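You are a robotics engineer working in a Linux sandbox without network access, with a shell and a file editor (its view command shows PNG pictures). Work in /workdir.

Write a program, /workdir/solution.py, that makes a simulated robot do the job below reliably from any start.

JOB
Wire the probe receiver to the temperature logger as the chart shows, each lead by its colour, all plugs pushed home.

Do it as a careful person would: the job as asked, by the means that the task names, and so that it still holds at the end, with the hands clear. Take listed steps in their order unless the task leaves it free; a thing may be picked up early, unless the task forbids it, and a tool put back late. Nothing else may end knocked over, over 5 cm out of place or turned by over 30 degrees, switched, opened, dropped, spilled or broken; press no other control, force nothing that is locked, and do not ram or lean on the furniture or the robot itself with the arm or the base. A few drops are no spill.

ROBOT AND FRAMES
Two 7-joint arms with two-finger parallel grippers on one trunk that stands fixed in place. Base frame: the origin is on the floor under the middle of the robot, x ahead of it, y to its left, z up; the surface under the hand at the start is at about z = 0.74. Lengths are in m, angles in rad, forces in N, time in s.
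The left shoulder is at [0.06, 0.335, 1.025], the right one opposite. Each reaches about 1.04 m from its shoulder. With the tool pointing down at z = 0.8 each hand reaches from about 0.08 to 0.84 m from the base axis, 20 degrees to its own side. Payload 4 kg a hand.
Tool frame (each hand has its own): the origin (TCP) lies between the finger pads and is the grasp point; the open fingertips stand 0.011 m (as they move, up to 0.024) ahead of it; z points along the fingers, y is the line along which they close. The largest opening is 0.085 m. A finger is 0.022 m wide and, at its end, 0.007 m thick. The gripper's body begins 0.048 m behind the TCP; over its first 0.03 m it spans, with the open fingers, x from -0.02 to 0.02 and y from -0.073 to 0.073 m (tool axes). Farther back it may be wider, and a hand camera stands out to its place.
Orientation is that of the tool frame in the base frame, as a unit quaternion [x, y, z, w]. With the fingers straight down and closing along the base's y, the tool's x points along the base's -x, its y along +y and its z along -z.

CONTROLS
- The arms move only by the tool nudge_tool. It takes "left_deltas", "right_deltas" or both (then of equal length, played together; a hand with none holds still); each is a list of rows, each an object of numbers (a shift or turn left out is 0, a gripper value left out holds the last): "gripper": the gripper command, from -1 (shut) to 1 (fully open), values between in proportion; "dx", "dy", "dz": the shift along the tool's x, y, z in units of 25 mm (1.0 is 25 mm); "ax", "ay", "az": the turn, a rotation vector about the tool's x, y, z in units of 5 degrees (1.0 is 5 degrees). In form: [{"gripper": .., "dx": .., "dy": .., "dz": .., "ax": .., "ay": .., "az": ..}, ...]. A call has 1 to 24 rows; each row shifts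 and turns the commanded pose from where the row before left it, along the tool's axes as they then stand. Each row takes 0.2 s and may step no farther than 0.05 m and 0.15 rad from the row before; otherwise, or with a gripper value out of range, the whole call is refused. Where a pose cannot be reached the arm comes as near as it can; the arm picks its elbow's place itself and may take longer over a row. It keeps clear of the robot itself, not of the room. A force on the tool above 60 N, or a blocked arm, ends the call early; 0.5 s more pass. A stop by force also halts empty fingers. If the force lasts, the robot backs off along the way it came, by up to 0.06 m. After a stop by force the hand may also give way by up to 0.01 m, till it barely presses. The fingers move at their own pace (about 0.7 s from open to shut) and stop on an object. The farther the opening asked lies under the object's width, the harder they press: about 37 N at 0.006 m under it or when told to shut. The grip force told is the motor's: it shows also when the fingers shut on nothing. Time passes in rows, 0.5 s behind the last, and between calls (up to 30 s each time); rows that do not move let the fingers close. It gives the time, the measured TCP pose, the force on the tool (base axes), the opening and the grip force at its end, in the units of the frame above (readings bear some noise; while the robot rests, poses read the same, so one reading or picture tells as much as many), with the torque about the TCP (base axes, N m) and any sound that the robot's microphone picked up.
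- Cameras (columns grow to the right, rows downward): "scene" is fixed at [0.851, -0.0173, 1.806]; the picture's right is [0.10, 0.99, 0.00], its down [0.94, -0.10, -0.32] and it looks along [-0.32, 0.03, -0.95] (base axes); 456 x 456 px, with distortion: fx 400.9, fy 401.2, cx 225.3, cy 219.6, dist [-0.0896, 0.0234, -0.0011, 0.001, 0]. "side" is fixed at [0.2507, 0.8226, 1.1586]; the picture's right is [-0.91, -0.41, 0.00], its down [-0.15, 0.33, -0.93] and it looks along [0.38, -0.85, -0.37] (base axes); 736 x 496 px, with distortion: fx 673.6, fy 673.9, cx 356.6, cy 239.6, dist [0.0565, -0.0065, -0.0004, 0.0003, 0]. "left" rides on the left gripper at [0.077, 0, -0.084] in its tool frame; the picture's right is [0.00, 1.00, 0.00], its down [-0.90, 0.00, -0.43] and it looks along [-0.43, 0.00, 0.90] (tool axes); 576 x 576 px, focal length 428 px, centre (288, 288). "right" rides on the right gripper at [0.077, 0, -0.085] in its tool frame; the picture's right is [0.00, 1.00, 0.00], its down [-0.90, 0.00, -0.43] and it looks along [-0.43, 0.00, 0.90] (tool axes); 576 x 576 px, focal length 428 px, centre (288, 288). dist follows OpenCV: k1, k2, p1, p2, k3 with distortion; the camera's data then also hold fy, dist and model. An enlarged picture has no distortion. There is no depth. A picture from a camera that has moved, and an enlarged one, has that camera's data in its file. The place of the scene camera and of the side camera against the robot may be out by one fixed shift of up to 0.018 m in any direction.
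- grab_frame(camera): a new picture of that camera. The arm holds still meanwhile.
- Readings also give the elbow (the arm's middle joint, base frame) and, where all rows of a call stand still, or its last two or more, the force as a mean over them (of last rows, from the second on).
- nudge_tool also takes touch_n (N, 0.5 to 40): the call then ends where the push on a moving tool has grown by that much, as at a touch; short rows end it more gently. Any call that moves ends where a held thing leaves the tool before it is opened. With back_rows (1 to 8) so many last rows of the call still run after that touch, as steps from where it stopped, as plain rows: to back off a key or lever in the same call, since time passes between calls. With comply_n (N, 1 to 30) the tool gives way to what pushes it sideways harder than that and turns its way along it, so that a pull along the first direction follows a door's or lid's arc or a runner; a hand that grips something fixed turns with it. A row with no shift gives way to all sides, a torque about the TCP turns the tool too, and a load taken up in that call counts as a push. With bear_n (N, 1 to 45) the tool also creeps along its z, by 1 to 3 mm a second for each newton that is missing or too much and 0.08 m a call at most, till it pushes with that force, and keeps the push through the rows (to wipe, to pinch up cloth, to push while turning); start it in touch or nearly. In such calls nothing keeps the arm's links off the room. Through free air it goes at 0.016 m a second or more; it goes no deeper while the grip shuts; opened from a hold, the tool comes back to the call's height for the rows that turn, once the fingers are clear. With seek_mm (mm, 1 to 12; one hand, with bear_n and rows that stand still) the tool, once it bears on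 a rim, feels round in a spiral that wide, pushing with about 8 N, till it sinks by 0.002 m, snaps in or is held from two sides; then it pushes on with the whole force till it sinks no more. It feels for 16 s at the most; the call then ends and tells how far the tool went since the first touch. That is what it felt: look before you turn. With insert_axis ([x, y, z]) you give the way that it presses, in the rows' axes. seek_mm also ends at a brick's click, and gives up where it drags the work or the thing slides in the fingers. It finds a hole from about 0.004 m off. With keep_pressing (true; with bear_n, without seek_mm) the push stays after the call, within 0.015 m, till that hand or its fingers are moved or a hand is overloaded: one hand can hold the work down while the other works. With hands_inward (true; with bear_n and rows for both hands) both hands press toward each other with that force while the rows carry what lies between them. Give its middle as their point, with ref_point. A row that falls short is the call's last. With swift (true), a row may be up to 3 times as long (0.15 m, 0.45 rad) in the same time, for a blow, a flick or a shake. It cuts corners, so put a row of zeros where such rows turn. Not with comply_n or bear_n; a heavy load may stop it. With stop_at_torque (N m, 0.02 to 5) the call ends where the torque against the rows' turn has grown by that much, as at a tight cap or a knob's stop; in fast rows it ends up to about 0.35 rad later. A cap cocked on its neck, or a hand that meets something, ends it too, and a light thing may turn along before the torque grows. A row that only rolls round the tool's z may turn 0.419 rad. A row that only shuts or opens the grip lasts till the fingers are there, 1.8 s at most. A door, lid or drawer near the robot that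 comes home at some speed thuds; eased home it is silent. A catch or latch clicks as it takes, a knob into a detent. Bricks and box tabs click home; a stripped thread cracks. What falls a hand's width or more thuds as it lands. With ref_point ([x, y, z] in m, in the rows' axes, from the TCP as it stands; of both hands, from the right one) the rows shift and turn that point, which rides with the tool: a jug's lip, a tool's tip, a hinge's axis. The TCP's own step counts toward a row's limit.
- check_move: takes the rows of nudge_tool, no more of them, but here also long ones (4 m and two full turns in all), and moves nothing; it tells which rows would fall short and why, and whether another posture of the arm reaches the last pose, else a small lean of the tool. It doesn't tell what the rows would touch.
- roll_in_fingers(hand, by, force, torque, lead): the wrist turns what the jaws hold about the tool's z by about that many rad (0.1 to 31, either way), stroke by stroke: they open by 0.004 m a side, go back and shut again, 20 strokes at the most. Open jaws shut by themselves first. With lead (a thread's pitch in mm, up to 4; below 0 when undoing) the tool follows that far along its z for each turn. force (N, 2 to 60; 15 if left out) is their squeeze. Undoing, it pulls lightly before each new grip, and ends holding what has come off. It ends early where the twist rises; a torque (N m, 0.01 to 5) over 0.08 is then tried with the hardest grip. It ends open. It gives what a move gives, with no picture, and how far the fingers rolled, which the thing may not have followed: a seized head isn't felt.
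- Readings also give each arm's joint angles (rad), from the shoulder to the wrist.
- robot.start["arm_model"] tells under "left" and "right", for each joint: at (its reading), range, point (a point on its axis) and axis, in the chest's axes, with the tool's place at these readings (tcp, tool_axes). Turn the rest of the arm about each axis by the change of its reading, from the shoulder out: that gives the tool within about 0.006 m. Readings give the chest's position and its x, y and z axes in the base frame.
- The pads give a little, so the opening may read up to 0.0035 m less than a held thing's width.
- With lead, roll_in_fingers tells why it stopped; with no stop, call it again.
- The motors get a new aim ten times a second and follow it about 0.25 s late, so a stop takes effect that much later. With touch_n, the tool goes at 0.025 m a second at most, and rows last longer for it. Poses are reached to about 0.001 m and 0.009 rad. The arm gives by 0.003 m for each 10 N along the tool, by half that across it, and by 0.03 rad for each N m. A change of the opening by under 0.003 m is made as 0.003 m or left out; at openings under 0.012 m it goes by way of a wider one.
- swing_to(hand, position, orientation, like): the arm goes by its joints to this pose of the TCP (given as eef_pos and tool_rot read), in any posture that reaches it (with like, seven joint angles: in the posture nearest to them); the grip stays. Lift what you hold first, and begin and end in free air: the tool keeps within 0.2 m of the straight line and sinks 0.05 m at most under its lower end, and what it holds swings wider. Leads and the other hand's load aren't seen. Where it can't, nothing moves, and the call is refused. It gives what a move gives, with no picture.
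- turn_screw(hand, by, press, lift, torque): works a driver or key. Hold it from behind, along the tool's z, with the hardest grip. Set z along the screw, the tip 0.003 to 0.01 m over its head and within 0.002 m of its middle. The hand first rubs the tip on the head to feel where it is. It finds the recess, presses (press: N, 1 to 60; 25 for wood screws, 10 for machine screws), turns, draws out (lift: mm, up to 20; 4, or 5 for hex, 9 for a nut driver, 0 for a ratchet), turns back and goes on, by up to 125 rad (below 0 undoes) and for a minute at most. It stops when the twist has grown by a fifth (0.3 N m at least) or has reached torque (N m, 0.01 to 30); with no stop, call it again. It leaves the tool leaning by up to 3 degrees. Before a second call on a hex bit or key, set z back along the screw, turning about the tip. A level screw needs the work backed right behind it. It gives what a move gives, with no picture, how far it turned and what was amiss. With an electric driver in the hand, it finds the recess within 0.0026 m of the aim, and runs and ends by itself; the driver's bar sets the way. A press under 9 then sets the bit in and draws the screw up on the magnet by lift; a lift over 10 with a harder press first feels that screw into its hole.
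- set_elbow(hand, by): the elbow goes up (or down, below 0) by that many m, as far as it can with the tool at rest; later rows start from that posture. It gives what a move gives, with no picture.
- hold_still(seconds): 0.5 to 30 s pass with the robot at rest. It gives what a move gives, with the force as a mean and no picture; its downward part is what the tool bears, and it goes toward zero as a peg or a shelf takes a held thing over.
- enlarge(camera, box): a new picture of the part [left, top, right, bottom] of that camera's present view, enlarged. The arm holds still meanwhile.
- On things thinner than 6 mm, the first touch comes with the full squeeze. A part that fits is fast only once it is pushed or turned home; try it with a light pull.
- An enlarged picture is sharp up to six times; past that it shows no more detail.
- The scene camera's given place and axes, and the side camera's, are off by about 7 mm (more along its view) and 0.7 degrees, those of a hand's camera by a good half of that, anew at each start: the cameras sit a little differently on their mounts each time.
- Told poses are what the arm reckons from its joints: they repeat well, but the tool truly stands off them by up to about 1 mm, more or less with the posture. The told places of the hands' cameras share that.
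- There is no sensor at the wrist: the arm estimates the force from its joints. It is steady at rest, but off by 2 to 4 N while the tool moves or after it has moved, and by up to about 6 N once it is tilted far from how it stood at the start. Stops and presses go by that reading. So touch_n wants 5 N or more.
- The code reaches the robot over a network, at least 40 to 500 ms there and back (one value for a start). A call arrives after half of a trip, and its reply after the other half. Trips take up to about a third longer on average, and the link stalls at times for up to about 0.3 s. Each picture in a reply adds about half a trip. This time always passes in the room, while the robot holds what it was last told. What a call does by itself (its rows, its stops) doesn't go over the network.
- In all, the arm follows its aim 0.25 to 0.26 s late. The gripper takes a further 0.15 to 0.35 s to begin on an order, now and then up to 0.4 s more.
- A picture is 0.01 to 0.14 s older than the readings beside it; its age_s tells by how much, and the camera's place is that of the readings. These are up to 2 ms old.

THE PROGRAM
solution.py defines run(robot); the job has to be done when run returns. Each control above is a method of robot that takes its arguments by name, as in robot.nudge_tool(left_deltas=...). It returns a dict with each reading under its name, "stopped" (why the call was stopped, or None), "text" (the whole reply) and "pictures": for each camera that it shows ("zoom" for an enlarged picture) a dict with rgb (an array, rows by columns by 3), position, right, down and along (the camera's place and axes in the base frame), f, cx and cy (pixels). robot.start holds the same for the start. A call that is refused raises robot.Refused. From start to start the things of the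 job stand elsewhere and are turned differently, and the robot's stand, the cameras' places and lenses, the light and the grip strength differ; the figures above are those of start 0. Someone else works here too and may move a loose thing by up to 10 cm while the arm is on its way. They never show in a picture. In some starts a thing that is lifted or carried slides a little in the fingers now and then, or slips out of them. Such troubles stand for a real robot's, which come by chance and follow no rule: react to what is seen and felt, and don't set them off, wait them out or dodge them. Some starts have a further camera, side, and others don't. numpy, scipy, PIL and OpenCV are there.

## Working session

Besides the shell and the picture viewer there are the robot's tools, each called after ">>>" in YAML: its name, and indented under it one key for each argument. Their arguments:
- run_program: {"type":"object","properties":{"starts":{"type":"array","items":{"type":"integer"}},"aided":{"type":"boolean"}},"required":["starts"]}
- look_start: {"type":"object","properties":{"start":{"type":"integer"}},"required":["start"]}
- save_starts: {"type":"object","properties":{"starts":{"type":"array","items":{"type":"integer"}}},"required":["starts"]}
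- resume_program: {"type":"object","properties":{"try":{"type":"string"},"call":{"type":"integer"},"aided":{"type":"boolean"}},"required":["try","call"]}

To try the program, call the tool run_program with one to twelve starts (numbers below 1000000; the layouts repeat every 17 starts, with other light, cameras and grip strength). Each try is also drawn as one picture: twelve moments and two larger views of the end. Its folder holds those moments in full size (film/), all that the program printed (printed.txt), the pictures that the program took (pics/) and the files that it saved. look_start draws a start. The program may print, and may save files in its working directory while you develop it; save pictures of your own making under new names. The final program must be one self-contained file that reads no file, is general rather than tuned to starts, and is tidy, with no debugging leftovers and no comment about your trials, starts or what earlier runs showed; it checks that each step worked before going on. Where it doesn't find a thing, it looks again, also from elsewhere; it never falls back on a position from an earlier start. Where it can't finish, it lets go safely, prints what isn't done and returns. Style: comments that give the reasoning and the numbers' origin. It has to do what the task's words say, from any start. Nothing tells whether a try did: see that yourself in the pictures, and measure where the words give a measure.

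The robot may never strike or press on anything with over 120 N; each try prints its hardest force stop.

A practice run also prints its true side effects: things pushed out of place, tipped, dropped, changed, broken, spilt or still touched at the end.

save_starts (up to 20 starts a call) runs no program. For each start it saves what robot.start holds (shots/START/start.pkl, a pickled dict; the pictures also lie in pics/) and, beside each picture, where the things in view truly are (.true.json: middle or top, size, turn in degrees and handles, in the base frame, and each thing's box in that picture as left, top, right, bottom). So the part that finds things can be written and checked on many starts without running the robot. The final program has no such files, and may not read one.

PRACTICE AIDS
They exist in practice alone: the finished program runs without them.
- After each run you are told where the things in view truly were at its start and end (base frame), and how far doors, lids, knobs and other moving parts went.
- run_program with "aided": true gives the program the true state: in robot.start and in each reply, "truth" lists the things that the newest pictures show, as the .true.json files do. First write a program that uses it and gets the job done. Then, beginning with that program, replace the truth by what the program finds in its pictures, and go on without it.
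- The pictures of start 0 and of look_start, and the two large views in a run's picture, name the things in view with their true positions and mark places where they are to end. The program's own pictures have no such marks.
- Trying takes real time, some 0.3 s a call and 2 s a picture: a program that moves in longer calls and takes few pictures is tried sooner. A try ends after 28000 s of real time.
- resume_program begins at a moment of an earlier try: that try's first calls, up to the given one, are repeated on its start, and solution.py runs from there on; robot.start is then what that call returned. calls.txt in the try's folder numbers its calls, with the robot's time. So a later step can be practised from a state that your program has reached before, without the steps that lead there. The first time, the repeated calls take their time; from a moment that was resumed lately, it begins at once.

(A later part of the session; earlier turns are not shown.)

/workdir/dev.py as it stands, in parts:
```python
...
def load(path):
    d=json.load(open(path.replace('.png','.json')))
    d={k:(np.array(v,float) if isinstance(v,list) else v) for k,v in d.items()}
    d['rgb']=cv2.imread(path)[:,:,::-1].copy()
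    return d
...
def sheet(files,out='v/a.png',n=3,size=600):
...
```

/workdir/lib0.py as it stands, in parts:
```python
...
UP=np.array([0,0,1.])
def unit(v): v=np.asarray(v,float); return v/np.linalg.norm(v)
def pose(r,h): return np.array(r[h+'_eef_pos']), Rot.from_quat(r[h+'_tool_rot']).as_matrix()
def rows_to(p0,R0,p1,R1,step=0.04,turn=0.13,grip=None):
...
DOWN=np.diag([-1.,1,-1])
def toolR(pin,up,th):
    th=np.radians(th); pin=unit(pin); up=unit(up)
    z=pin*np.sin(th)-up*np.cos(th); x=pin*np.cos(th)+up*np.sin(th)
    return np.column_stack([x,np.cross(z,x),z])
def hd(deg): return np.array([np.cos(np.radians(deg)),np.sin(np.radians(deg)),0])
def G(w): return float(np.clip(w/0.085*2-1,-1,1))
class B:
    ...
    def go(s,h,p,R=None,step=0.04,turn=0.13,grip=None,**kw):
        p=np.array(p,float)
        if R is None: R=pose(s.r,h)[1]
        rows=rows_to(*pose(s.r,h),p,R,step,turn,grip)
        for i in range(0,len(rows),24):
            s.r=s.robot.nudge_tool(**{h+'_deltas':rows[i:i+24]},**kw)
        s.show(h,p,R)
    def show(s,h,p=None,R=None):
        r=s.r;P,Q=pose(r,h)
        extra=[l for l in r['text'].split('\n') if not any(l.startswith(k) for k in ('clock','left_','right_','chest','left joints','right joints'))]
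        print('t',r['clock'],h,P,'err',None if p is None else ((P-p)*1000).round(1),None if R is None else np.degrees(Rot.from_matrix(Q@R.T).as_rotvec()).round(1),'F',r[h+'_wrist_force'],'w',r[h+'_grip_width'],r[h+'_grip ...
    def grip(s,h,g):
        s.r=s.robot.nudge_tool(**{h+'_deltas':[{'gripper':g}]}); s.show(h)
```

>>> run_program:
  starts: [0]
  aided: true

```text
start 0: the program ran to its end; ended at 25 s after 25 calls; force stops 0; side effects: red lead b is still touched; picture: runs/003_start0/film.png
truly, at the start (base frame, m): red lead middle [0.619, -0.327, 0.742]; red plug middle [0.77, -0.341, 0.747], turned -95.0 degrees; red plug middle [0.468, -0.314, 0.747], turned -95.0 degrees; orange lead middle [0.575, 0.19, 0.742]; orange plug middle [0.726, 0.196, 0.747], turned -88.0 degrees; orange plug middle [0.423, 0.183, 0.747], turned -88.0 degrees; purple lead middle [0.725, 0.249, 0.743]; purple plug middle [0.87, 0.205, 0.747], turned -108.0 degrees; purple plug middle [0.576, 0.286, 0.747], turned -102.0 degrees; blue lead middle [0.629, -0.275, 0.742]; blue plug middle [0.778, -0.302, 0.747], turned -100.0 degrees; blue plug middle [0.479, -0.248, 0.747], turned -100.0 degrees; white lead middle [0.585, 0.363, 0.742]; white plug middle [0.728, 0.413, 0.747], turned -71.0 degrees; white plug middle [0.443, 0.312, 0.747], turned -71.0 degrees; yellow lead middle [0.619, 0.237, 0.743]
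truly, at the end (base frame, m): red lead middle [0.646, -0.014, 0.825]; red plug middle [0.624, 0.012, 0.789], turned -46.0 degrees; red plug middle [0.574, 0.019, 0.828], turned -90.0 degrees; orange lead middle [0.575, 0.19, 0.742]; orange plug middle [0.726, 0.196, 0.747], turned -88.0 degrees; orange plug middle [0.423, 0.183, 0.747], turned -88.0 degrees; purple lead middle [0.725, 0.249, 0.743]; purple plug middle [0.87, 0.205, 0.747], turned -108.0 degrees; purple plug middle [0.576, 0.286, 0.747], turned -102.0 degrees; blue lead middle [0.628, -0.272, 0.742]; blue plug middle [0.778, -0.302, 0.747], turned -100.0 degrees; blue plug middle [0.479, -0.248, 0.747], turned -99.0 degrees; white lead middle [0.585, 0.363, 0.742]; white plug middle [0.728, 0.413, 0.747], turned -71.0 degrees; white plug middle [0.443, 0.312, 0.747], turned -71.0 degrees; yellow lead middle [0.619, 0.237, 0.743]
t 2.7 left [0.4498 0.25   0.9501] err [-0.2  0.   0.1] [ 0.1 -0.2  0.2] F [3.1, -0.3, -0.3] w 0.0853 0.1 q [-1.16  1.11 -1.37  1.87  0.15  0.9   3.06] None []
t 4.9 right [ 0.4795 -0.3156  0.8216] err [ 0.1 -0.6  0.1] [ 0.1 -0.  -0.1] F [0.2, -0.4, -0.2] w 0.0396 0.2 q [-0.23  1.18 -0.56  1.04  0.3   1.8   2.78] None []
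t 8.3 right [ 0.4798 -0.3149  0.7636] err [0.4 0.1 2.1] [-0.1 -0.  -0. ] F [-0.1, -1.0, 3.1] w 0.0396 0.5 q [-0.22  1.27 -0.54  1.03  0.33  1.72  2.79] stopped in row 7 (right hand): the force on the tool changed by as much as was asked; the commanded pose now lies on the row's line, as far along as the tool got ["stopped in row 7 (right hand): the force on the tool changed by as much as was asked; the commanded pose now lies on the row's line, as far along as the tool got"]
t 9.8 right [ 0.4804 -0.3152  0.7647] err None None F [-0.2, -1.3, 5.0] w 0.014 36.9 q [-0.22  1.27 -0.54  1.03  0.33  1.72  2.79] None []
t 11.5 right [ 0.4788 -0.3149  0.861 ] err [-0.6  0.1 -0.5] [ 0.  -0.  -0.1] F [-0.8, -1.5, 0.7] w 0.014 37.1 q [-0.24  1.12 -0.58  1.03  0.29  1.86  2.77] None []
t 14.5 right [ 0.4638 -0.2317  0.99  ] err [  13.8  -81.7 -130. ] [-0.1 -0.2  0.3] F [1.2, -1.1, -0.7] w 0.014 36.9 q [ 0.    0.9  -0.32  0.96 -0.02  2.05  2.76] None ['right hand out of reach, approached as far as the arm can: row 9 (row 9: joint 6 at its end (1 is at the shoulder); short by 0.019 m and 0.0 rad)']
t 18.1 right [ 0.4507 -0.1506  1.1202] err [ 0.7 -0.6  0.2] [ 0.  -0.  -0.1] F [-0.6, -1.4, -1.0] w 0.014 37.2 q [ 0.16 -0.12 -0.56  2.    0.68  0.73  2.01] None []
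t 21.2 right [0.555  0.0201 1.0996] err [ 0.   0.1 -0.4] [ 0.   0.1 -0.1] F [-0.6, -0.4, -0.2] w 0.014 37.2 q [ 0.48  0.44 -0.63  1.52  1.09  1.07  1.66] None []
t 24.5 right [0.5553 0.0194 0.8405] err [ 0.3 -0.6  0.5] [ 0.   0.1 -0.1] F [0.9, -1.5, 0.7] w 0.014 37.0 q [ 0.61  0.81 -0.43  1.85  1.72  0.86  0.83] None []
```

```bash
cd /workdir; python3 -c "
from dev import *
fs=[f for f in sorted(glob.glob('runs/003_start0/pics/*.png')) if '/000_' not in f]
sheet(fs,n=4,size=480)"
```

```text
(no output)
```

View /workdir/v/a.png

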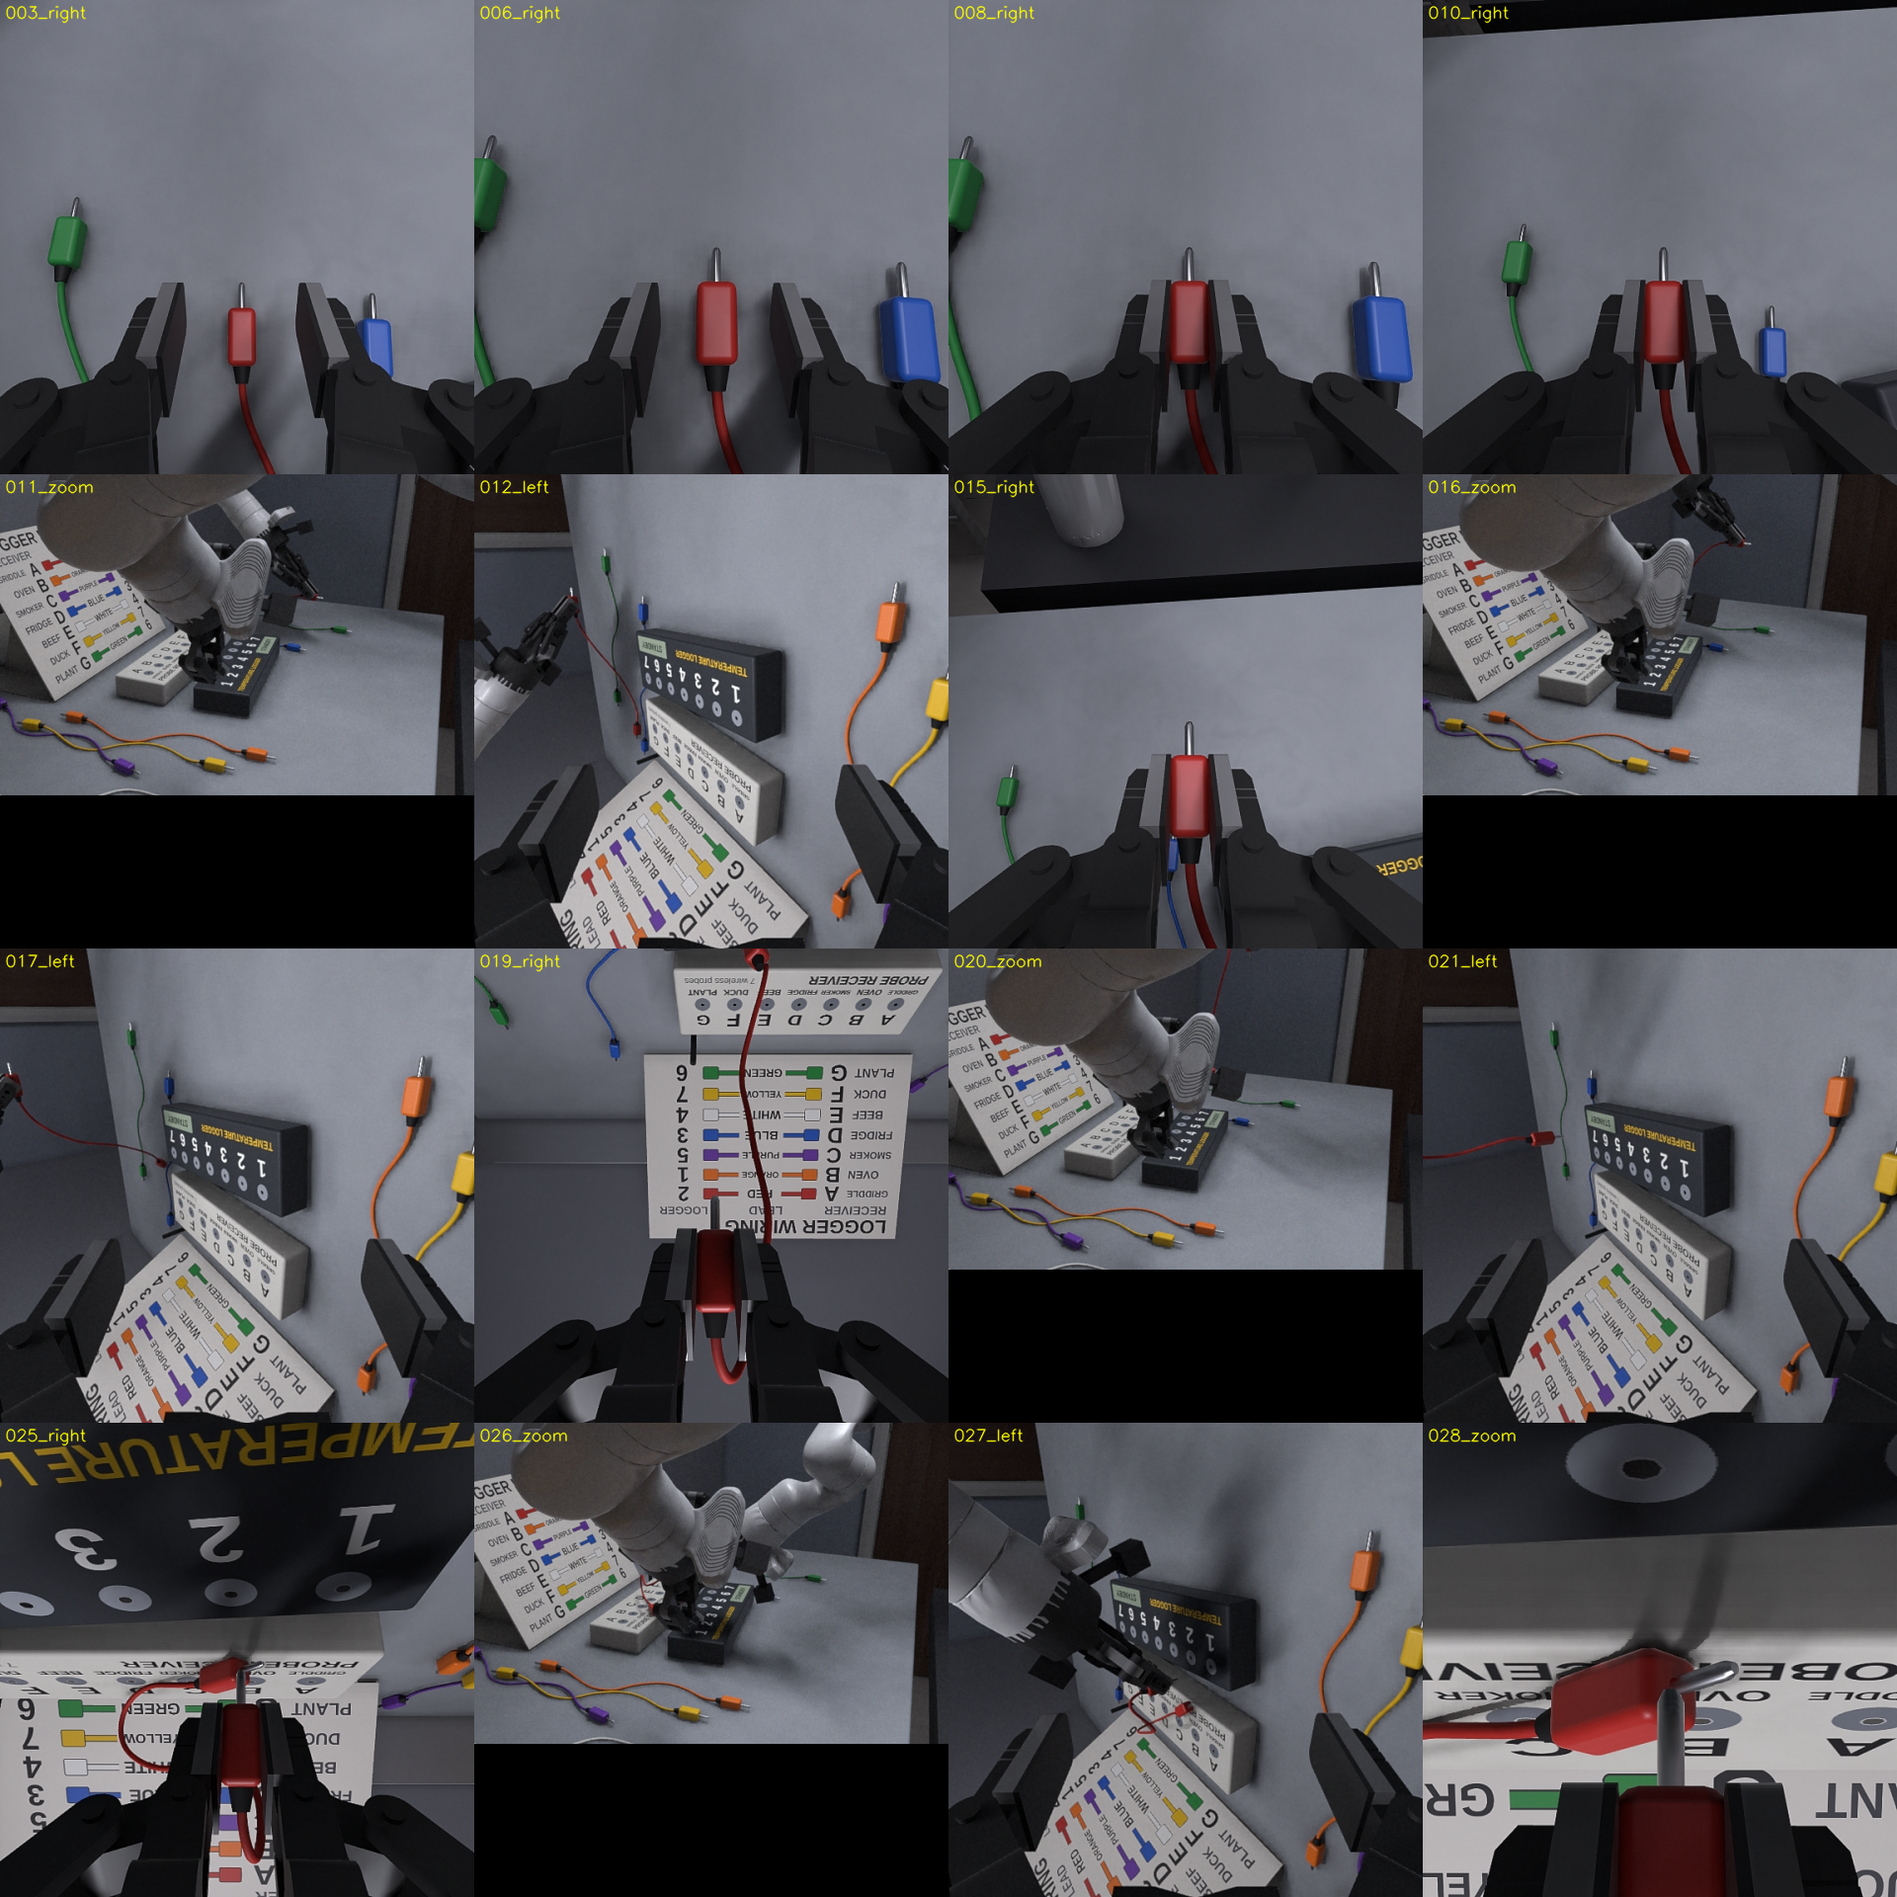

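```bash
cd /workdir; cat > kin0.py <<'EOF'
from lib0 import *
def rotm(a,t):
    K=np.array([[0,-a[2],a[1]],[a[2],0,-a[0]],[-a[1],a[0],0]])
    return np.eye(3)+np.sin(t)*K+(1-np.cos(t))*K@K
class Arm:
    def __init__(s,start,h):
        m=start['arm_model'][h]; c=np.array(start['chest position'])
        s.q0=np.array(m['at']);s.lim=np.array(m['range'])
        s.pt=np.array(m['point'])+c;s.ax=np.array([unit(a) for a in m['axis']])
        s.tcp=np.array(m['tcp'])+c;s.R=np.array(m['tool_axes']).T
    def fk(s,q):
        R=np.eye(3);t=np.zeros(3);P=[];A=[]
        for i in range(7):
            P.append(R@s.pt[i]+t);A.append(R@s.ax[i])
            Q=rotm(s.ax[i],q[i]-s.q0[i]);t=t+R@(s.pt[i]-Q@s.pt[i]);R=R@Q
        return R@s.tcp+t,R@s.R,np.array(P),np.array(A)
    def ik(s,p,R,q,pref=None,n=80):
        q=np.array(q,float)
        for k in range(n):
            t,Q,P,A=s.fk(q)
            e=np.r_[p-t,0.3*Rot.from_matrix(R@Q.T).as_rotvec()]
            J=np.vstack([np.cross(A,t-P).T,0.3*A.T])
            Ji=J.T@np.linalg.inv(J@J.T+1e-4*np.eye(6))
            d=Ji@e
            if pref is not None and k<n-15: d+=(np.eye(7)-Ji@J)@(pref-q)*0.3
            d*=min(1,0.3/max(abs(d).max(),1e-9))
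            q=np.clip(q+d,s.lim[:,0],s.lim[:,1])
            if abs(d).max()<1e-4: break
        return q,np.linalg.norm(e)
EOF
python3 -c "
from kin0 import *
st=pickle.load(open('shots/0/start.pkl','rb'))
L=Arm(st,'left');Rr=Arm(st,'right')
for a in (L,Rr):
    t,R,P,A=a.fk(np.zeros(7));print(t,R,P,A,sep='\n')
def sols(a,p,R):
    out=[]
    rng=np.random.default_rng(0)
    for k in range(40):
        q0=np.array([0,0.7,0,1.4,rng.uniform(-2,2),rng.uniform(-1,1.5),rng.uniform(-3,3)])
        pref=q0*0+np.array([0,0.7,0,1.4,0,0,0]);
        q,e=a.ik(np.array(p),R,q0)
        if e<1e-3: out.append((a.fk(q)[2][3][2],q))
    out.sort(key=lambda x:-x[0]); seen=[]
    for z,q in out:
        if all(abs(q-o).max()>1.5 for o in seen): seen.append(q);print('   ',round(z,2),q.round(2))
for y in (-0.25,-0.05,0.12):
    print('left recv',y);sols(L,[0.67,y+0.018,0.8],toolR(-UP,hd(90),45))
    print('right log',y);sols(Rr,[0.54,y,0.8],toolR(-UP,hd(180),45))
for x,d in ((0.45,180),(0.55,180),(0.75,0),(0.88,0)):
    print('left pick',x,d);sols(L,[x,0.3,0.765],toolR(hd(d),UP,45))
    print('right pick',x,d);sols(Rr,[x,-0.35,0.765],toolR(hd(d),UP,45))
"
python3 -c "
import json,numpy as np
for s in range(17):
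    T=json.load(open('/workdir/shots/%d/pics/000_scene.true.json'%s))['things']
    print(s,' '.join('%s(%.2f,%.2f,%d)'%(t['name'][:2],t['centre'][0],t['centre'][1],t['yaw']) for t in T if 'plug' in t['name']), set(t['name'] for t in T if 'plug' not in t['name'] and 'lead' not in t['name']))
"
```

```text
[0.0602 0.3284 2.0695]
[[-1.     -0.0001  0.0001]
 [ 0.0001 -1.      0.0001]
 [ 0.0001  0.0001  1.    ]]
[[0.0601 0.3298 0.8965]
 [0.0601 0.3352 1.0249]
 [0.0601 0.3415 1.2353]
 [0.0601 0.3352 1.4457]
 [0.0603 0.3288 1.6541]
 [0.0602 0.3286 1.76  ]
 [0.0602 0.3284 1.9275]]
[[ 0.      0.     -1.    ]
 [ 0.      1.      0.    ]
 [ 0.      0.      1.    ]
 [ 0.      1.      0.    ]
 [ 0.0001  0.      1.    ]
 [ 0.0001  1.     -0.    ]
 [ 0.0001  0.0001  1.    ]]
[ 0.0602 -0.329   2.0696]
[[-1.     -0.0002  0.0001]
 [ 0.0002 -1.     -0.0001]
 [ 0.0001 -0.0001  1.    ]]
[[ 0.0601 -0.3302  0.8965]
 [ 0.0601 -0.3356  1.0249]
 [ 0.0601 -0.3419  1.2353]
 [ 0.0601 -0.3356  1.4457]
 [ 0.0601 -0.3292  1.6542]
 [ 0.0602 -0.3291  1.7601]
 [ 0.0602 -0.3289  1.9275]]
[[ 0.      0.      1.    ]
 [-0.0001  1.      0.    ]
 [-0.      0.     -1.    ]
 [ 0.0001  1.      0.0001]
 [-0.0002  0.     -1.    ]
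 [ 0.0001  1.      0.0001]
 [-0.0001  0.0001 -1.    ]]
left recv -0.25
    1.13 [ 0.53  1.31  0.08  0.63  2.21 -0.97  1.51]
    1.13 [ 0.54  1.31  0.09  0.63 -0.95  0.98 -1.63]
    1.08 [ 0.31  1.44 -0.95  0.61 -2.87 -0.86  1.1 ]
    1.05 [ 0.28  1.52 -1.25  0.6   0.64  0.9  -2.16]
right log -0.25
    1.33 [ 0.35  0.75  0.07  2.44  2.9   0.81 -0.08]
    1.33 [ 0.35  0.75  0.08  2.44 -0.23 -0.81  3.05]
    1.33 [ 0.2   0.76 -0.12  2.43 -0.35 -0.85 -3.05]
    1.31 [ 0.68  0.81  0.52  2.45 -3.05  0.79 -0.53]
left recv -0.05
    1.21 [ 0.24  1.11  0.04  1.12 -1.01  0.99 -1.18]
    1.21 [ 0.24  1.11  0.03  1.11  2.13 -0.99  1.96]
    1.12 [-0.15  1.35 -1.02  1.09 -2.84 -0.77  1.24]
    1.04 [-0.21  1.55 -1.45  1.09  0.89  0.92 -2.21]
right log -0.05
    1.32 [ 0.89  0.79  0.1   2.08 -1.05 -0.56 -2.86]
    1.32 [1.02 0.8  0.28 2.09 2.17 0.46 0.15]
    1.31 [ 1.16  0.83  0.48  2.09 -0.79 -0.35  3.05]
    1.26 [ 1.38  0.96  0.84  2.1  -3.05  0.23 -1.08]
    1.23 [ 1.46  1.04  0.98  2.1   0.58 -0.27  1.52]
left recv 0.12
    1.22 [-0.03  1.08  0.04  1.2   2.21 -1.14  2.15]
    1.22 [-0.01  1.08  0.07  1.2  -0.96  1.16 -0.98]
    1.1 [-0.48  1.4  -1.17  1.17 -2.7  -0.94  1.34]
    1.03 [-0.52  1.57 -1.51  1.17  0.85  1.08 -2.02]
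right log 0.12
    1.28 [ 1.04  0.93 -0.01  1.59  1.38  0.68  0.93]
    1.28 [ 1.09  0.93  0.07  1.59 -1.81 -0.63 -2.19]
    1.21 [ 1.54  1.11  0.89  1.61 -0.2   0.26  2.14]
left pick 0.45 180
    1.2 [ 0.    1.14 -0.09  1.19  0.03  1.59  3.05]
    1.2 [ 0.15  1.14  0.21  1.2  -0.18  1.61 -3.05]
    1.2 [-0.04  1.15 -0.18  1.19 -3.05 -1.6  -0.14]
    1.19 [ 0.2   1.15  0.32  1.2   2.89 -1.62  0.15]
right pick 0.45 180
    1.2 [ 0.02  1.14  0.11  1.2  -0.05  1.59 -3.05]
    1.2 [-0.08  1.14 -0.09  1.19 -3.05 -1.59 -0.03]
    1.2 [-0.13  1.15 -0.19  1.19  0.16  1.6   3.05]
    1.19 [ 0.13  1.15  0.35  1.21  2.93 -1.61  0.23]
left pick 0.55 180
    1.09 [ 0.01  1.41 -0.14  0.52  0.08  2.    3.05]
    1.09 [ 0.01  1.41 -0.15  0.52 -3.05 -2.   -0.09]
    1.09 [ 0.12  1.41  0.35  0.53  2.82 -2.02  0.07]
    1.09 [ 0.13  1.41  0.4   0.54 -0.35  2.02 -3.05]
right pick 0.55 180
    1.09 [ 0.01  1.4   0.17  0.53 -0.11  2.   -3.05]
    1.09 [-0.05  1.41 -0.08  0.53 -3.05 -2.    0.  ]
    1.09 [ 0.06  1.41  0.38  0.54  2.86 -2.01  0.15]
    1.09 [-0.11  1.43 -0.37  0.52  0.32  2.01  3.05]
left pick 0.75 0
    1.27 [ 0.11  0.95  0.08  1.77 -0.   -0.36 -0.09]
    1.27 [-0.    0.95 -0.1   1.76  2.88  0.37 -2.88]
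    1.27 [ 0.2   0.95  0.21  1.77 -2.96  0.36  2.8 ]
    1.15 [-0.51  1.27 -1.    1.74 -0.81 -0.83  1.41]
right pick 0.75 0
    1.27 [-0.02  0.95  0.04  1.77  0.15 -0.36 -0.14]
    1.27 [ 0.06  0.95  0.16  1.77 -2.84  0.38  2.79]
    1.27 [-0.13  0.96 -0.14  1.76  3.03  0.36 -2.92]
    1.17 [-0.58  1.22 -0.92  1.75 -0.79 -0.7   1.4 ]
left pick 0.88 0
    1.21 [ 0.06  1.12  0.02  1.23  1.48  0.02 -1.53]
    1.21 [ 0.07  1.12  0.05  1.23 -1.41 -0.    1.34]
right pick 0.88 0
    1.21 [-0.03  1.12  0.01  1.23  1.55 -0.03 -1.53]
    1.21 [-0.03  1.12  0.01  1.23 -1.67  0.03  1.69]
0 re(0.77,-0.34,-95) re(0.47,-0.31,-95) or(0.73,0.20,-88) or(0.42,0.18,-88) pu(0.87,0.20,-108) pu(0.58,0.29,-102) bl(0.78,-0.30,-100) bl(0.48,-0.25,-100) wh(0.73,0.41,-71) wh(0.44,0.31,-71) set()
1 re(0.69,-0.34,-69) re(0.41,-0.45,-69) or(0.70,0.21,-92) or(0.40,0.21,-91) pu(0.88,0.25,-92) pu(0.58,0.26,-92) bl(0.69,-0.27,-105) bl(0.39,-0.20,-103) wh(0.90,0.33,-103) wh(0.60,0.40,-103) set()
2 re(0.92,-0.30,-108) re(0.63,-0.21,-108) or(0.71,0.23,-90) or(0.41,0.23,-89) pu(0.81,0.30,-87) pu(0.51,0.28,-87) bl(0.75,-0.26,-93) bl(0.45,-0.24,-93) wh(0.72,0.36,-99) wh(0.43,0.41,-99) set()
3 re(0.87,-0.29,-90) re(0.57,-0.30,-89) or(0.78,0.17,-78) or(0.48,0.11,-78) pu(0.93,0.39,-77) pu(0.63,0.32,-77) bl(0.75,-0.22,-99) bl(0.45,-0.18,-99) wh(0.81,0.39,-86) wh(0.50,0.36,-86) set()
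4 re(0.78,-0.23,-77) re(0.49,-0.34,-70) or(0.86,0.31,-84) or(0.56,0.27,-84) pu(0.93,0.35,-99) pu(0.63,0.40,-99) bl(0.78,-0.17,-89) bl(0.48,-0.17,-89) wh(0.84,0.53,-71) wh(0.55,0.43,-71) set()
5 re(0.70,-0.46,-107) re(0.41,-0.37,-107) or(0.74,0.21,-78) or(0.44,0.15,-78) pu(0.71,0.29,-103) pu(0.41,0.36,-98) bl(0.72,-0.28,-110) bl(0.43,-0.17,-110) wh(0.70,0.36,-82) wh(0.42,0.28,-74) set()
6 re(0.84,-0.33,-110) re(0.56,-0.22,-111) or(0.78,0.21,-85) or(0.48,0.18,-85) pu(0.89,0.26,-89) pu(0.59,0.25,-89) bl(0.74,-0.21,-74) bl(0.44,-0.28,-77) wh(0.88,0.32,-109) wh(0.59,0.42,-109) set()
7 re(0.70,-0.28,-89) re(0.40,-0.30,-86) or(0.80,0.19,-93) or(0.49,0.21,-93) pu(0.71,0.32,-94) pu(0.41,0.34,-93) bl(0.82,-0.30,-88) bl(0.52,-0.31,-89) wh(0.76,0.41,-70) wh(0.48,0.30,-69) set()
8 re(0.75,-0.34,-85) re(0.45,-0.36,-85) or(0.72,0.20,-103) or(0.43,0.24,-96) pu(0.84,0.20,-108) pu(0.56,0.29,-112) bl(0.70,-0.28,-100) bl(0.40,-0.22,-100) wh(0.68,0.38,-98) wh(0.38,0.42,-98) set()
9 re(0.74,-0.15,-92) re(0.44,-0.14,-92) or(0.77,0.22,-89) or(0.47,0.22,-89) pu(0.76,0.41,-78) pu(0.47,0.35,-78) bl(0.90,-0.20,-105) bl(0.61,-0.12,-105) wh(0.94,0.49,-82) wh(0.64,0.45,-82) set()
10 re(0.75,-0.32,-83) re(0.45,-0.36,-83) or(0.82,0.19,-89) or(0.52,0.19,-88) pu(0.71,0.23,-100) pu(0.41,0.29,-100) bl(0.73,-0.23,-96) bl(0.43,-0.20,-96) wh(0.83,0.34,-109) wh(0.55,0.44,-109) set()
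11 re(0.78,-0.23,-89) re(0.48,-0.23,-89) or(0.73,0.28,-101) or(0.43,0.34,-101) pu(0.89,0.38,-85) pu(0.58,0.35,-85) bl(0.73,-0.15,-86) bl(0.43,-0.18,-86) wh(0.82,0.41,-97) wh(0.52,0.44,-97) set()
12 re(0.69,-0.29,-79) re(0.39,-0.35,-79) or(0.70,0.13,-98) or(0.40,0.17,-98) pu(0.70,0.24,-101) pu(0.40,0.30,-101) bl(0.75,-0.33,-78) bl(0.45,-0.40,-78) wh(0.78,0.34,-92) wh(0.47,0.35,-92) set()
13 re(0.68,-0.40,-91) re(0.38,-0.40,-91) or(0.72,0.16,-78) or(0.44,0.09,-87) pu(0.84,0.23,-98) pu(0.55,0.27,-98) bl(0.73,-0.32,-104) bl(0.43,-0.24,-104) wh(0.76,0.23,-93) wh(0.45,0.27,-96) set()
14 re(0.93,-0.42,-104) re(0.64,-0.35,-104) or(0.74,0.14,-98) or(0.44,0.18,-98) pu(0.74,0.26,-108) pu(0.46,0.35,-108) bl(0.78,-0.32,-99) bl(0.48,-0.27,-99) wh(0.95,0.29,-99) wh(0.65,0.34,-99) set()
15 re(0.92,-0.28,-88) re(0.62,-0.29,-88) or(0.79,0.15,-87) or(0.48,0.13,-87) pu(0.96,0.21,-97) pu(0.66,0.25,-98) bl(0.76,-0.23,-95) bl(0.46,-0.21,-95) wh(0.72,0.45,-68) wh(0.44,0.33,-68) set()
16 re(0.69,-0.24,-76) re(0.40,-0.32,-76) or(0.71,0.22,-101) or(0.42,0.28,-101) pu(0.82,0.32,-85) pu(0.52,0.29,-85) bl(0.87,-0.30,-100) bl(0.57,-0.25,-100) wh(0.74,0.45,-72) wh(0.45,0.35,-72) set()
```

```bash
cd /workdir; cat lib0.py > solution.py; cat >> solution.py <<'EOF'
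def run(robot):
    b=B(robot);h='right'
    RL=toolR(-UP,hd(90),45);RR=toolR(-UP,hd(180),45)
    b.r=robot.swing_to(hand='left',position=[0.45,0.10,0.95],orientation=list(Rot.from_matrix(RL).as_quat()),like=[0,0.8,-0.4,1.7,-0.6,1.0,-1.4]); b.show('left')
    pin=hd(175); c=np.array([0.468,-0.314,0.747])-0.003*pin
    R=toolR(pin,UP,45)
    t=c+0.0185*UP-0.0085*pin
    b.go(h,t+[0,0,0.06],R,grip=G(0.03))
    b.go(h,t,R,step=0.015)
    b.grip(h,-1)
    b.go(h,t+[0,0,0.12],R,step=0.03)
    b.go(h,[0.45,-0.3,1.12],DOWN,step=0.03)
    b.go(h,[0.42,-0.03,1.17],RR,step=0.03)
    for i in range(12):
        g=robot.grab_frame(camera='left')
        b.r=robot.hold_still(seconds=0.5 if i<6 else 1.5); print(b.r['clock'],[ (t['centre'],t['yaw'],t['tilt']) for t in g['truth'] if t['name']=='red plug'])
    robot.grab_frame(camera='right');robot.grab_frame(camera='side')
EOF
```

```text
(no output)
```

>>> run_program:
  starts: [0]
  aided: true

```text
start 0: the program ran to its end; ended at 43 s after 33 calls; force stops 0; side effects: red lead b is still touched; picture: runs/004_start0/film.png
truly, at the start (base frame, m): red lead middle [0.619, -0.327, 0.742]; red plug middle [0.77, -0.341, 0.747], turned -95.0 degrees; red plug middle [0.468, -0.314, 0.747], turned -95.0 degrees; orange lead middle [0.575, 0.19, 0.742]; orange plug middle [0.726, 0.196, 0.747], turned -88.0 degrees; orange plug middle [0.423, 0.183, 0.747], turned -88.0 degrees; purple lead middle [0.725, 0.249, 0.743]; purple plug middle [0.87, 0.205, 0.747], turned -108.0 degrees; purple plug middle [0.576, 0.286, 0.747], turned -102.0 degrees; blue lead middle [0.629, -0.275, 0.742]; blue plug middle [0.778, -0.302, 0.747], turned -100.0 degrees; blue plug middle [0.479, -0.248, 0.747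], turned -100.0 degrees; white lead middle [0.585, 0.363, 0.742]; white plug middle [0.728, 0.413, 0.747], turned -71.0 degrees; white plug middle [0.443, 0.312, 0.747], turned -71.0 degrees; yellow lead middle [0.619, 0.237, 0.743]
truly, at the end (base frame, m): red lead middle [0.466, -0.019, 1.078]; red plug middle [0.471, -0.017, 0.919], turned -40.0 degrees; red plug middle [0.439, -0.03, 1.157], turned -90.0 degrees; orange lead middle [0.575, 0.19, 0.742]; orange plug middle [0.726, 0.196, 0.747], turned -88.0 degrees; orange plug middle [0.423, 0.183, 0.747], turned -88.0 degrees; purple lead middle [0.725, 0.249, 0.743]; purple plug middle [0.87, 0.205, 0.747], turned -108.0 degrees; purple plug middle [0.576, 0.286, 0.747], turned -102.0 degrees; blue lead middle [0.629, -0.275, 0.742]; blue plug middle [0.778, -0.302, 0.747], turned -100.0 degrees; blue plug middle [0.479, -0.248, 0.747], turned -100.0 degrees; white lead middle [0.585, 0.363, 0.742]; white plug middle [0.728, 0.413, 0.747], turned -71.0 degrees; white plug middle [0.443, 0.312, 0.747], turned -71.0 degrees; yellow lead middle [0.619, 0.237, 0.743]
t 11.5 left [0.4496 0.1006 0.9499] err None None F [2.5, -1.8, -0.3] w 0.0853 0.1 q [-0.32  0.5  -0.47  1.96 -0.81  0.83 -1.07] None []
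t 13.7 right [ 0.4795 -0.315   0.8253] err [ 0.   0.  -0.2] [ 0.1  0.2 -0.1] F [0.3, -0.3, 1.3] w 0.0295 0.0 q [-0.23  1.18 -0.56  1.03  0.3   1.81  2.78] None []
t 15.1 right [ 0.4794 -0.3151  0.7649] err [-0.1 -0.1 -0.6] [ 0. -0.  0.] F [-0.8, -2.5, 1.8] w 0.0295 0.2 q [-0.22  1.26 -0.54  1.04  0.33  1.72  2.79] None []
t 16.4 right [ 0.4796 -0.3152  0.7663] err None None F [-0.4, -1.8, 1.5] w 0.014 36.9 q [-0.22  1.26 -0.54  1.04  0.33  1.72  2.79] None []
t 18.0 right [ 0.4793 -0.3142  0.8853] err [-0.2  0.8 -0.2] [ 0.  -0.2  0. ] F [0.0, -1.1, -0.7] w 0.014 36.0 q [-0.24  1.09 -0.58  1.02  0.28  1.91  2.77] None []
t 20.1 right [ 0.4508 -0.2997  1.12  ] err [0.8 0.3 0. ] [-0.1  0.1  0.1] F [-0.2, -0.6, 0.4] w 0.014 36.7 q [-0.5   0.26 -0.77  1.39  0.18  1.56  2.88] None []
t 22.7 right [ 0.4195 -0.0293  1.1691] err [-0.5  0.7 -0.9] [-0.3  0.1 -0.1] F [1.3, -0.2, -0.8] w 0.014 36.4 q [ 0.23  0.14 -1.02  1.67  0.92  1.24  1.66] None []
23.9 [([0.432, -0.004, 0.924], -35.0, 8), ([0.439, -0.029, 1.157], -90.0, 3)]
25.1 [([0.471, -0.001, 0.922], -37.0, 7), ([0.439, -0.03, 1.157], -90.0, 3)]
26.3 [([0.506, -0.006, 0.925], -41.0, 13), ([0.439, -0.03, 1.157], -90.0, 3)]
27.4 [([0.507, -0.019, 0.925], -44.0, 15), ([0.439, -0.03, 1.157], -90.0, 3)]
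28.6 [([0.484, -0.031, 0.921], -43.0, 14), ([0.439, -0.03, 1.157], -90.0, 3)]
29.8 [([0.457, -0.035, 0.92], -41.0, 13), ([0.439, -0.03, 1.157], -90.0, 3)]
32.0 [([0.448, -0.027, 0.919], -40.0, 11), ([0.439, -0.03, 1.157], -90.0, 3)]
34.2 [([0.457, -0.017, 0.919], -39.0, 9), ([0.439, -0.03, 1.157], -90.0, 3)]
36.3 [([0.468, -0.009, 0.919], -39.0, 8), ([0.439, -0.03, 1.157], -90.0, 3)]
38.5 [([0.478, -0.005, 0.92], -39.0, 9), ([0.439, -0.03, 1.157], -90.0, 3)]
40.7 [([0.482, -0.006, 0.921], -40.0, 9), ([0.439, -0.03, 1.157], -90.0, 3)]
42.9 [([0.475, -0.013, 0.92], -40.0, 9), ([0.439, -0.03, 1.157], -90.0, 3)]
```

```bash
cd /workdir; python3 -c "
from dev import *
fs=[f for f in sorted(glob.glob('runs/004_start0/pics/*.png')) if '/000_' not in f]
sheet(fs[:2]+fs[-4:],n=3,size=560)"
```

```text
(no output)
```

View /workdir/v/a.png

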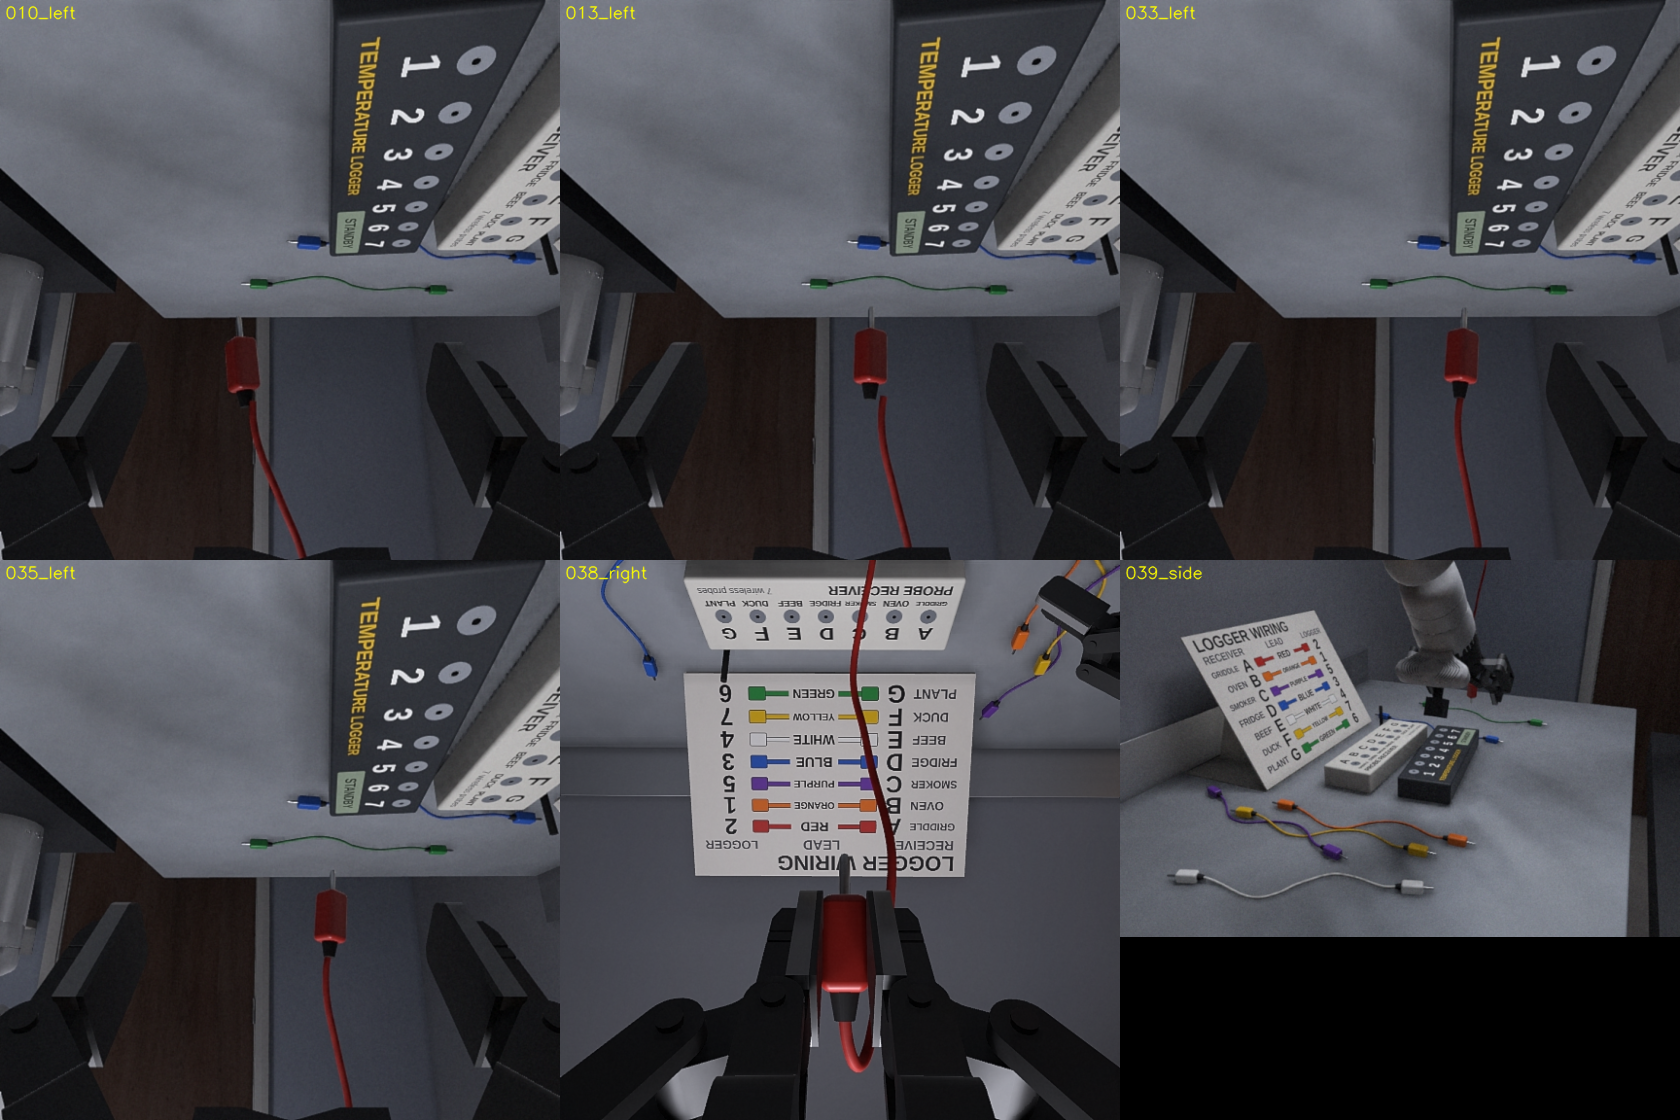

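```bash
cd /workdir; cat >> lib0.py <<'EOF'
    def go2(s,tl,tr,step=0.03,turn=0.12,**kw):
        T={'left':tl,'right':tr};n=1
        for h in T:
            p0,R0=pose(s.r,h);n=max(n,len(rows_to(p0,R0,np.array(T[h][0]),T[h][1],step,turn)))
        rows={}
        for h in T:
            p0,R0=pose(s.r,h);p1,R1=np.array(T[h][0]),T[h][1]
            rv=Rot.from_matrix(R0.T@R1).as_rotvec()
            rows[h]=rows_to(p0,R0,p1,R1,max(np.linalg.norm(p1-p0)/(n-.5),1e-9),max(np.linalg.norm(rv)/(n-.5),1e-9))
        for i in range(0,n,24):
            s.r=s.robot.nudge_tool(left_deltas=rows['left'][i:i+24],right_deltas=rows['right'][i:i+24],**kw)
        for h in T: s.show(h,np.array(T[h][0]),T[h][1])
EOF
cat lib0.py > solution.py; cat >> solution.py <<'EOF'
def run(robot):
    b=B(robot);h='right'
    RL=toolR(-UP,hd(90),45);RR=toolR(-UP,hd(180),45)
    b.r=robot.swing_to(hand='left',position=[0.42,0.25,0.92],orientation=list(Rot.from_matrix(toolR(hd(0),UP,45)).as_quat()),like=[0,0.8,-0.4,2.2,-0.3,-0.8,0]); b.show('left')
    pin=hd(175); c=np.array([0.468,-0.314,0.747])-0.003*pin
    R=toolR(pin,UP,45)
    t=c+0.0185*UP-0.0085*pin
    b.go(h,t+[0,0,0.06],R,grip=G(0.03))
    b.go(h,t,R,step=0.015)
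    b.grip(h,-1)
    b.go(h,t+[0,0,0.12],R,step=0.03)
    b.go(h,[0.45,-0.3,1.12],DOWN,step=0.03)
    Rx=Rot.from_euler('z',60,degrees=True).as_matrix()@DOWN
    b.go(h,[0.40,-0.06,1.10],Rx,step=0.03)
    def tr():
        g=robot.grab_frame(camera='side');print([ (t['centre'],t['yaw'],t['tilt']) for t in g['truth'] if t['name']=='red plug']); return g
    tr()
    b.go(h,[0.40,-0.06,1.0],Rx,step=0.02);tr()
    b.go(h,[0.33,-0.04,0.96],Rx,step=0.02);tr()
    b.go(h,[0.28,-0.04,0.88],Rx,step=0.02);tr()
    Rx=toolR(-UP,hd(-100),55)
    b.go(h,[0.38,-0.2,0.84],Rx,step=0.02);g=tr()
    t=min([t for t in g['truth'] if t['name']=='red plug'],key=lambda t:t['centre'][2])
    pin=hd(t['yaw']+90); pin*=np.sign(pin[0]); c=np.array(t['centre'])-0.003*pin
    h='left';R=toolR(pin,UP,45)
    t=c+0.0185*UP-0.0085*pin
    b.go(h,t+[0,0,0.08],R,grip=G(0.03))
    robot.grab_frame(camera='left');robot.grab_frame(camera='right')
    b.go(h,t,R,step=0.015)
    b.grip(h,-1)
    robot.grab_frame(camera='left');tr();robot.grab_frame(camera='scene')
EOF
```

```text
(no output)
```

>>> run_program:
  starts: [0]
  aided: true

```text
start 0: the program crashed; ended at 0 s after 1 calls; force stops 0; side effects: none; picture: runs/005_start0/film.png
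truly, at the start (base frame, m): red lead middle [0.619, -0.327, 0.742]; red plug middle [0.77, -0.341, 0.747], turned -95.0 degrees; red plug middle [0.468, -0.314, 0.747], turned -95.0 degrees; orange lead middle [0.575, 0.19, 0.742]; orange plug middle [0.726, 0.196, 0.747], turned -88.0 degrees; orange plug middle [0.423, 0.183, 0.747], turned -88.0 degrees; purple lead middle [0.725, 0.249, 0.743]; purple plug middle [0.87, 0.205, 0.747], turned -108.0 degrees; purple plug middle [0.576, 0.286, 0.747], turned -102.0 degrees; blue lead middle [0.629, -0.275, 0.742]; blue plug middle [0.778, -0.302, 0.747], turned -100.0 degrees; blue plug middle [0.479, -0.248, 0.747], turned -100.0 degrees; white lead middle [0.585, 0.363, 0.742]; white plug middle [0.728, 0.413, 0.747], turned -71.0 degrees; white plug middle [0.443, 0.312, 0.747], turned -71.0 degrees; yellow lead middle [0.619, 0.237, 0.743]
truly, at the end (base frame, m): red lead middle [0.619, -0.327, 0.742]; red plug middle [0.77, -0.341, 0.747], turned -95.0 degrees; red plug middle [0.468, -0.314, 0.747], turned -95.0 degrees; orange lead middle [0.575, 0.19, 0.742]; orange plug middle [0.726, 0.196, 0.747], turned -88.0 degrees; orange plug middle [0.423, 0.183, 0.747], turned -88.0 degrees; purple lead middle [0.725, 0.249, 0.743]; purple plug middle [0.87, 0.205, 0.747], turned -108.0 degrees; purple plug middle [0.576, 0.286, 0.747], turned -102.0 degrees; blue lead middle [0.629, -0.275, 0.742]; blue plug middle [0.778, -0.302, 0.747], turned -100.0 degrees; blue plug middle [0.479, -0.248, 0.747], turned -100.0 degrees; white lead middle [0.585, 0.363, 0.742]; white plug middle [0.728, 0.413, 0.747], turned -71.0 degrees; white plug middle [0.443, 0.312, 0.747], turned -71.0 degrees; yellow lead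 middle [0.619, 0.237, 0.743]
Traceback (most recent call last):
  File "solution.py", line 55, in run
    b.r=robot.swing_to(hand='left',position=[0.42,0.25,0.92],orientation=list(Rot.from_matrix(toolR(hd(0),UP,45)).as_quat()),like=[0,0.8,-0.4,2.2,-0.3,-0.8,0]); b.show('left')
        ~~~~~~~~~~~~~~^^^^^^^^^^^^^^^^^^^^^^^^^^^^^^^^^^^^^^^^^^^^^^^^^^^^^^^^^^^^^^^^^^^^^^^^^^^^^^^^^^^^^^^^^^^^^^^^^^^^^^^^^^^^^^^^^^^^^^^^^^^^^^^^^^^^^^^^^
Refused: it found no way there; nothing moved
```

```bash
cd /workdir; python3 - <<'EOF'
s=open('solution.py').read()
i=s.index("    b.r=robot.swing_to");j=s.index("\n",i)
s=s[:i]+"""    for rows in ([dict(az=36)],[dict(az=-18),dict(az=-18),dict(ay=9)],[dict(dx=-30)]):
        t0=time.time();c=robot.check_move(left_deltas=rows);print(time.time()-t0,{k:v for k,v in c.items() if k!='truth'})
    b.go('left',[0.42,0.25,1.0],Rot.from_euler('z',100,degrees=True).as_matrix()@DOWN)
    b.go('left',[0.42,0.25,0.92],toolR(hd(0),UP,45))"""+s[j:]
open('solution.py','w').write(s)
EOF
```

```text
(no output)
```

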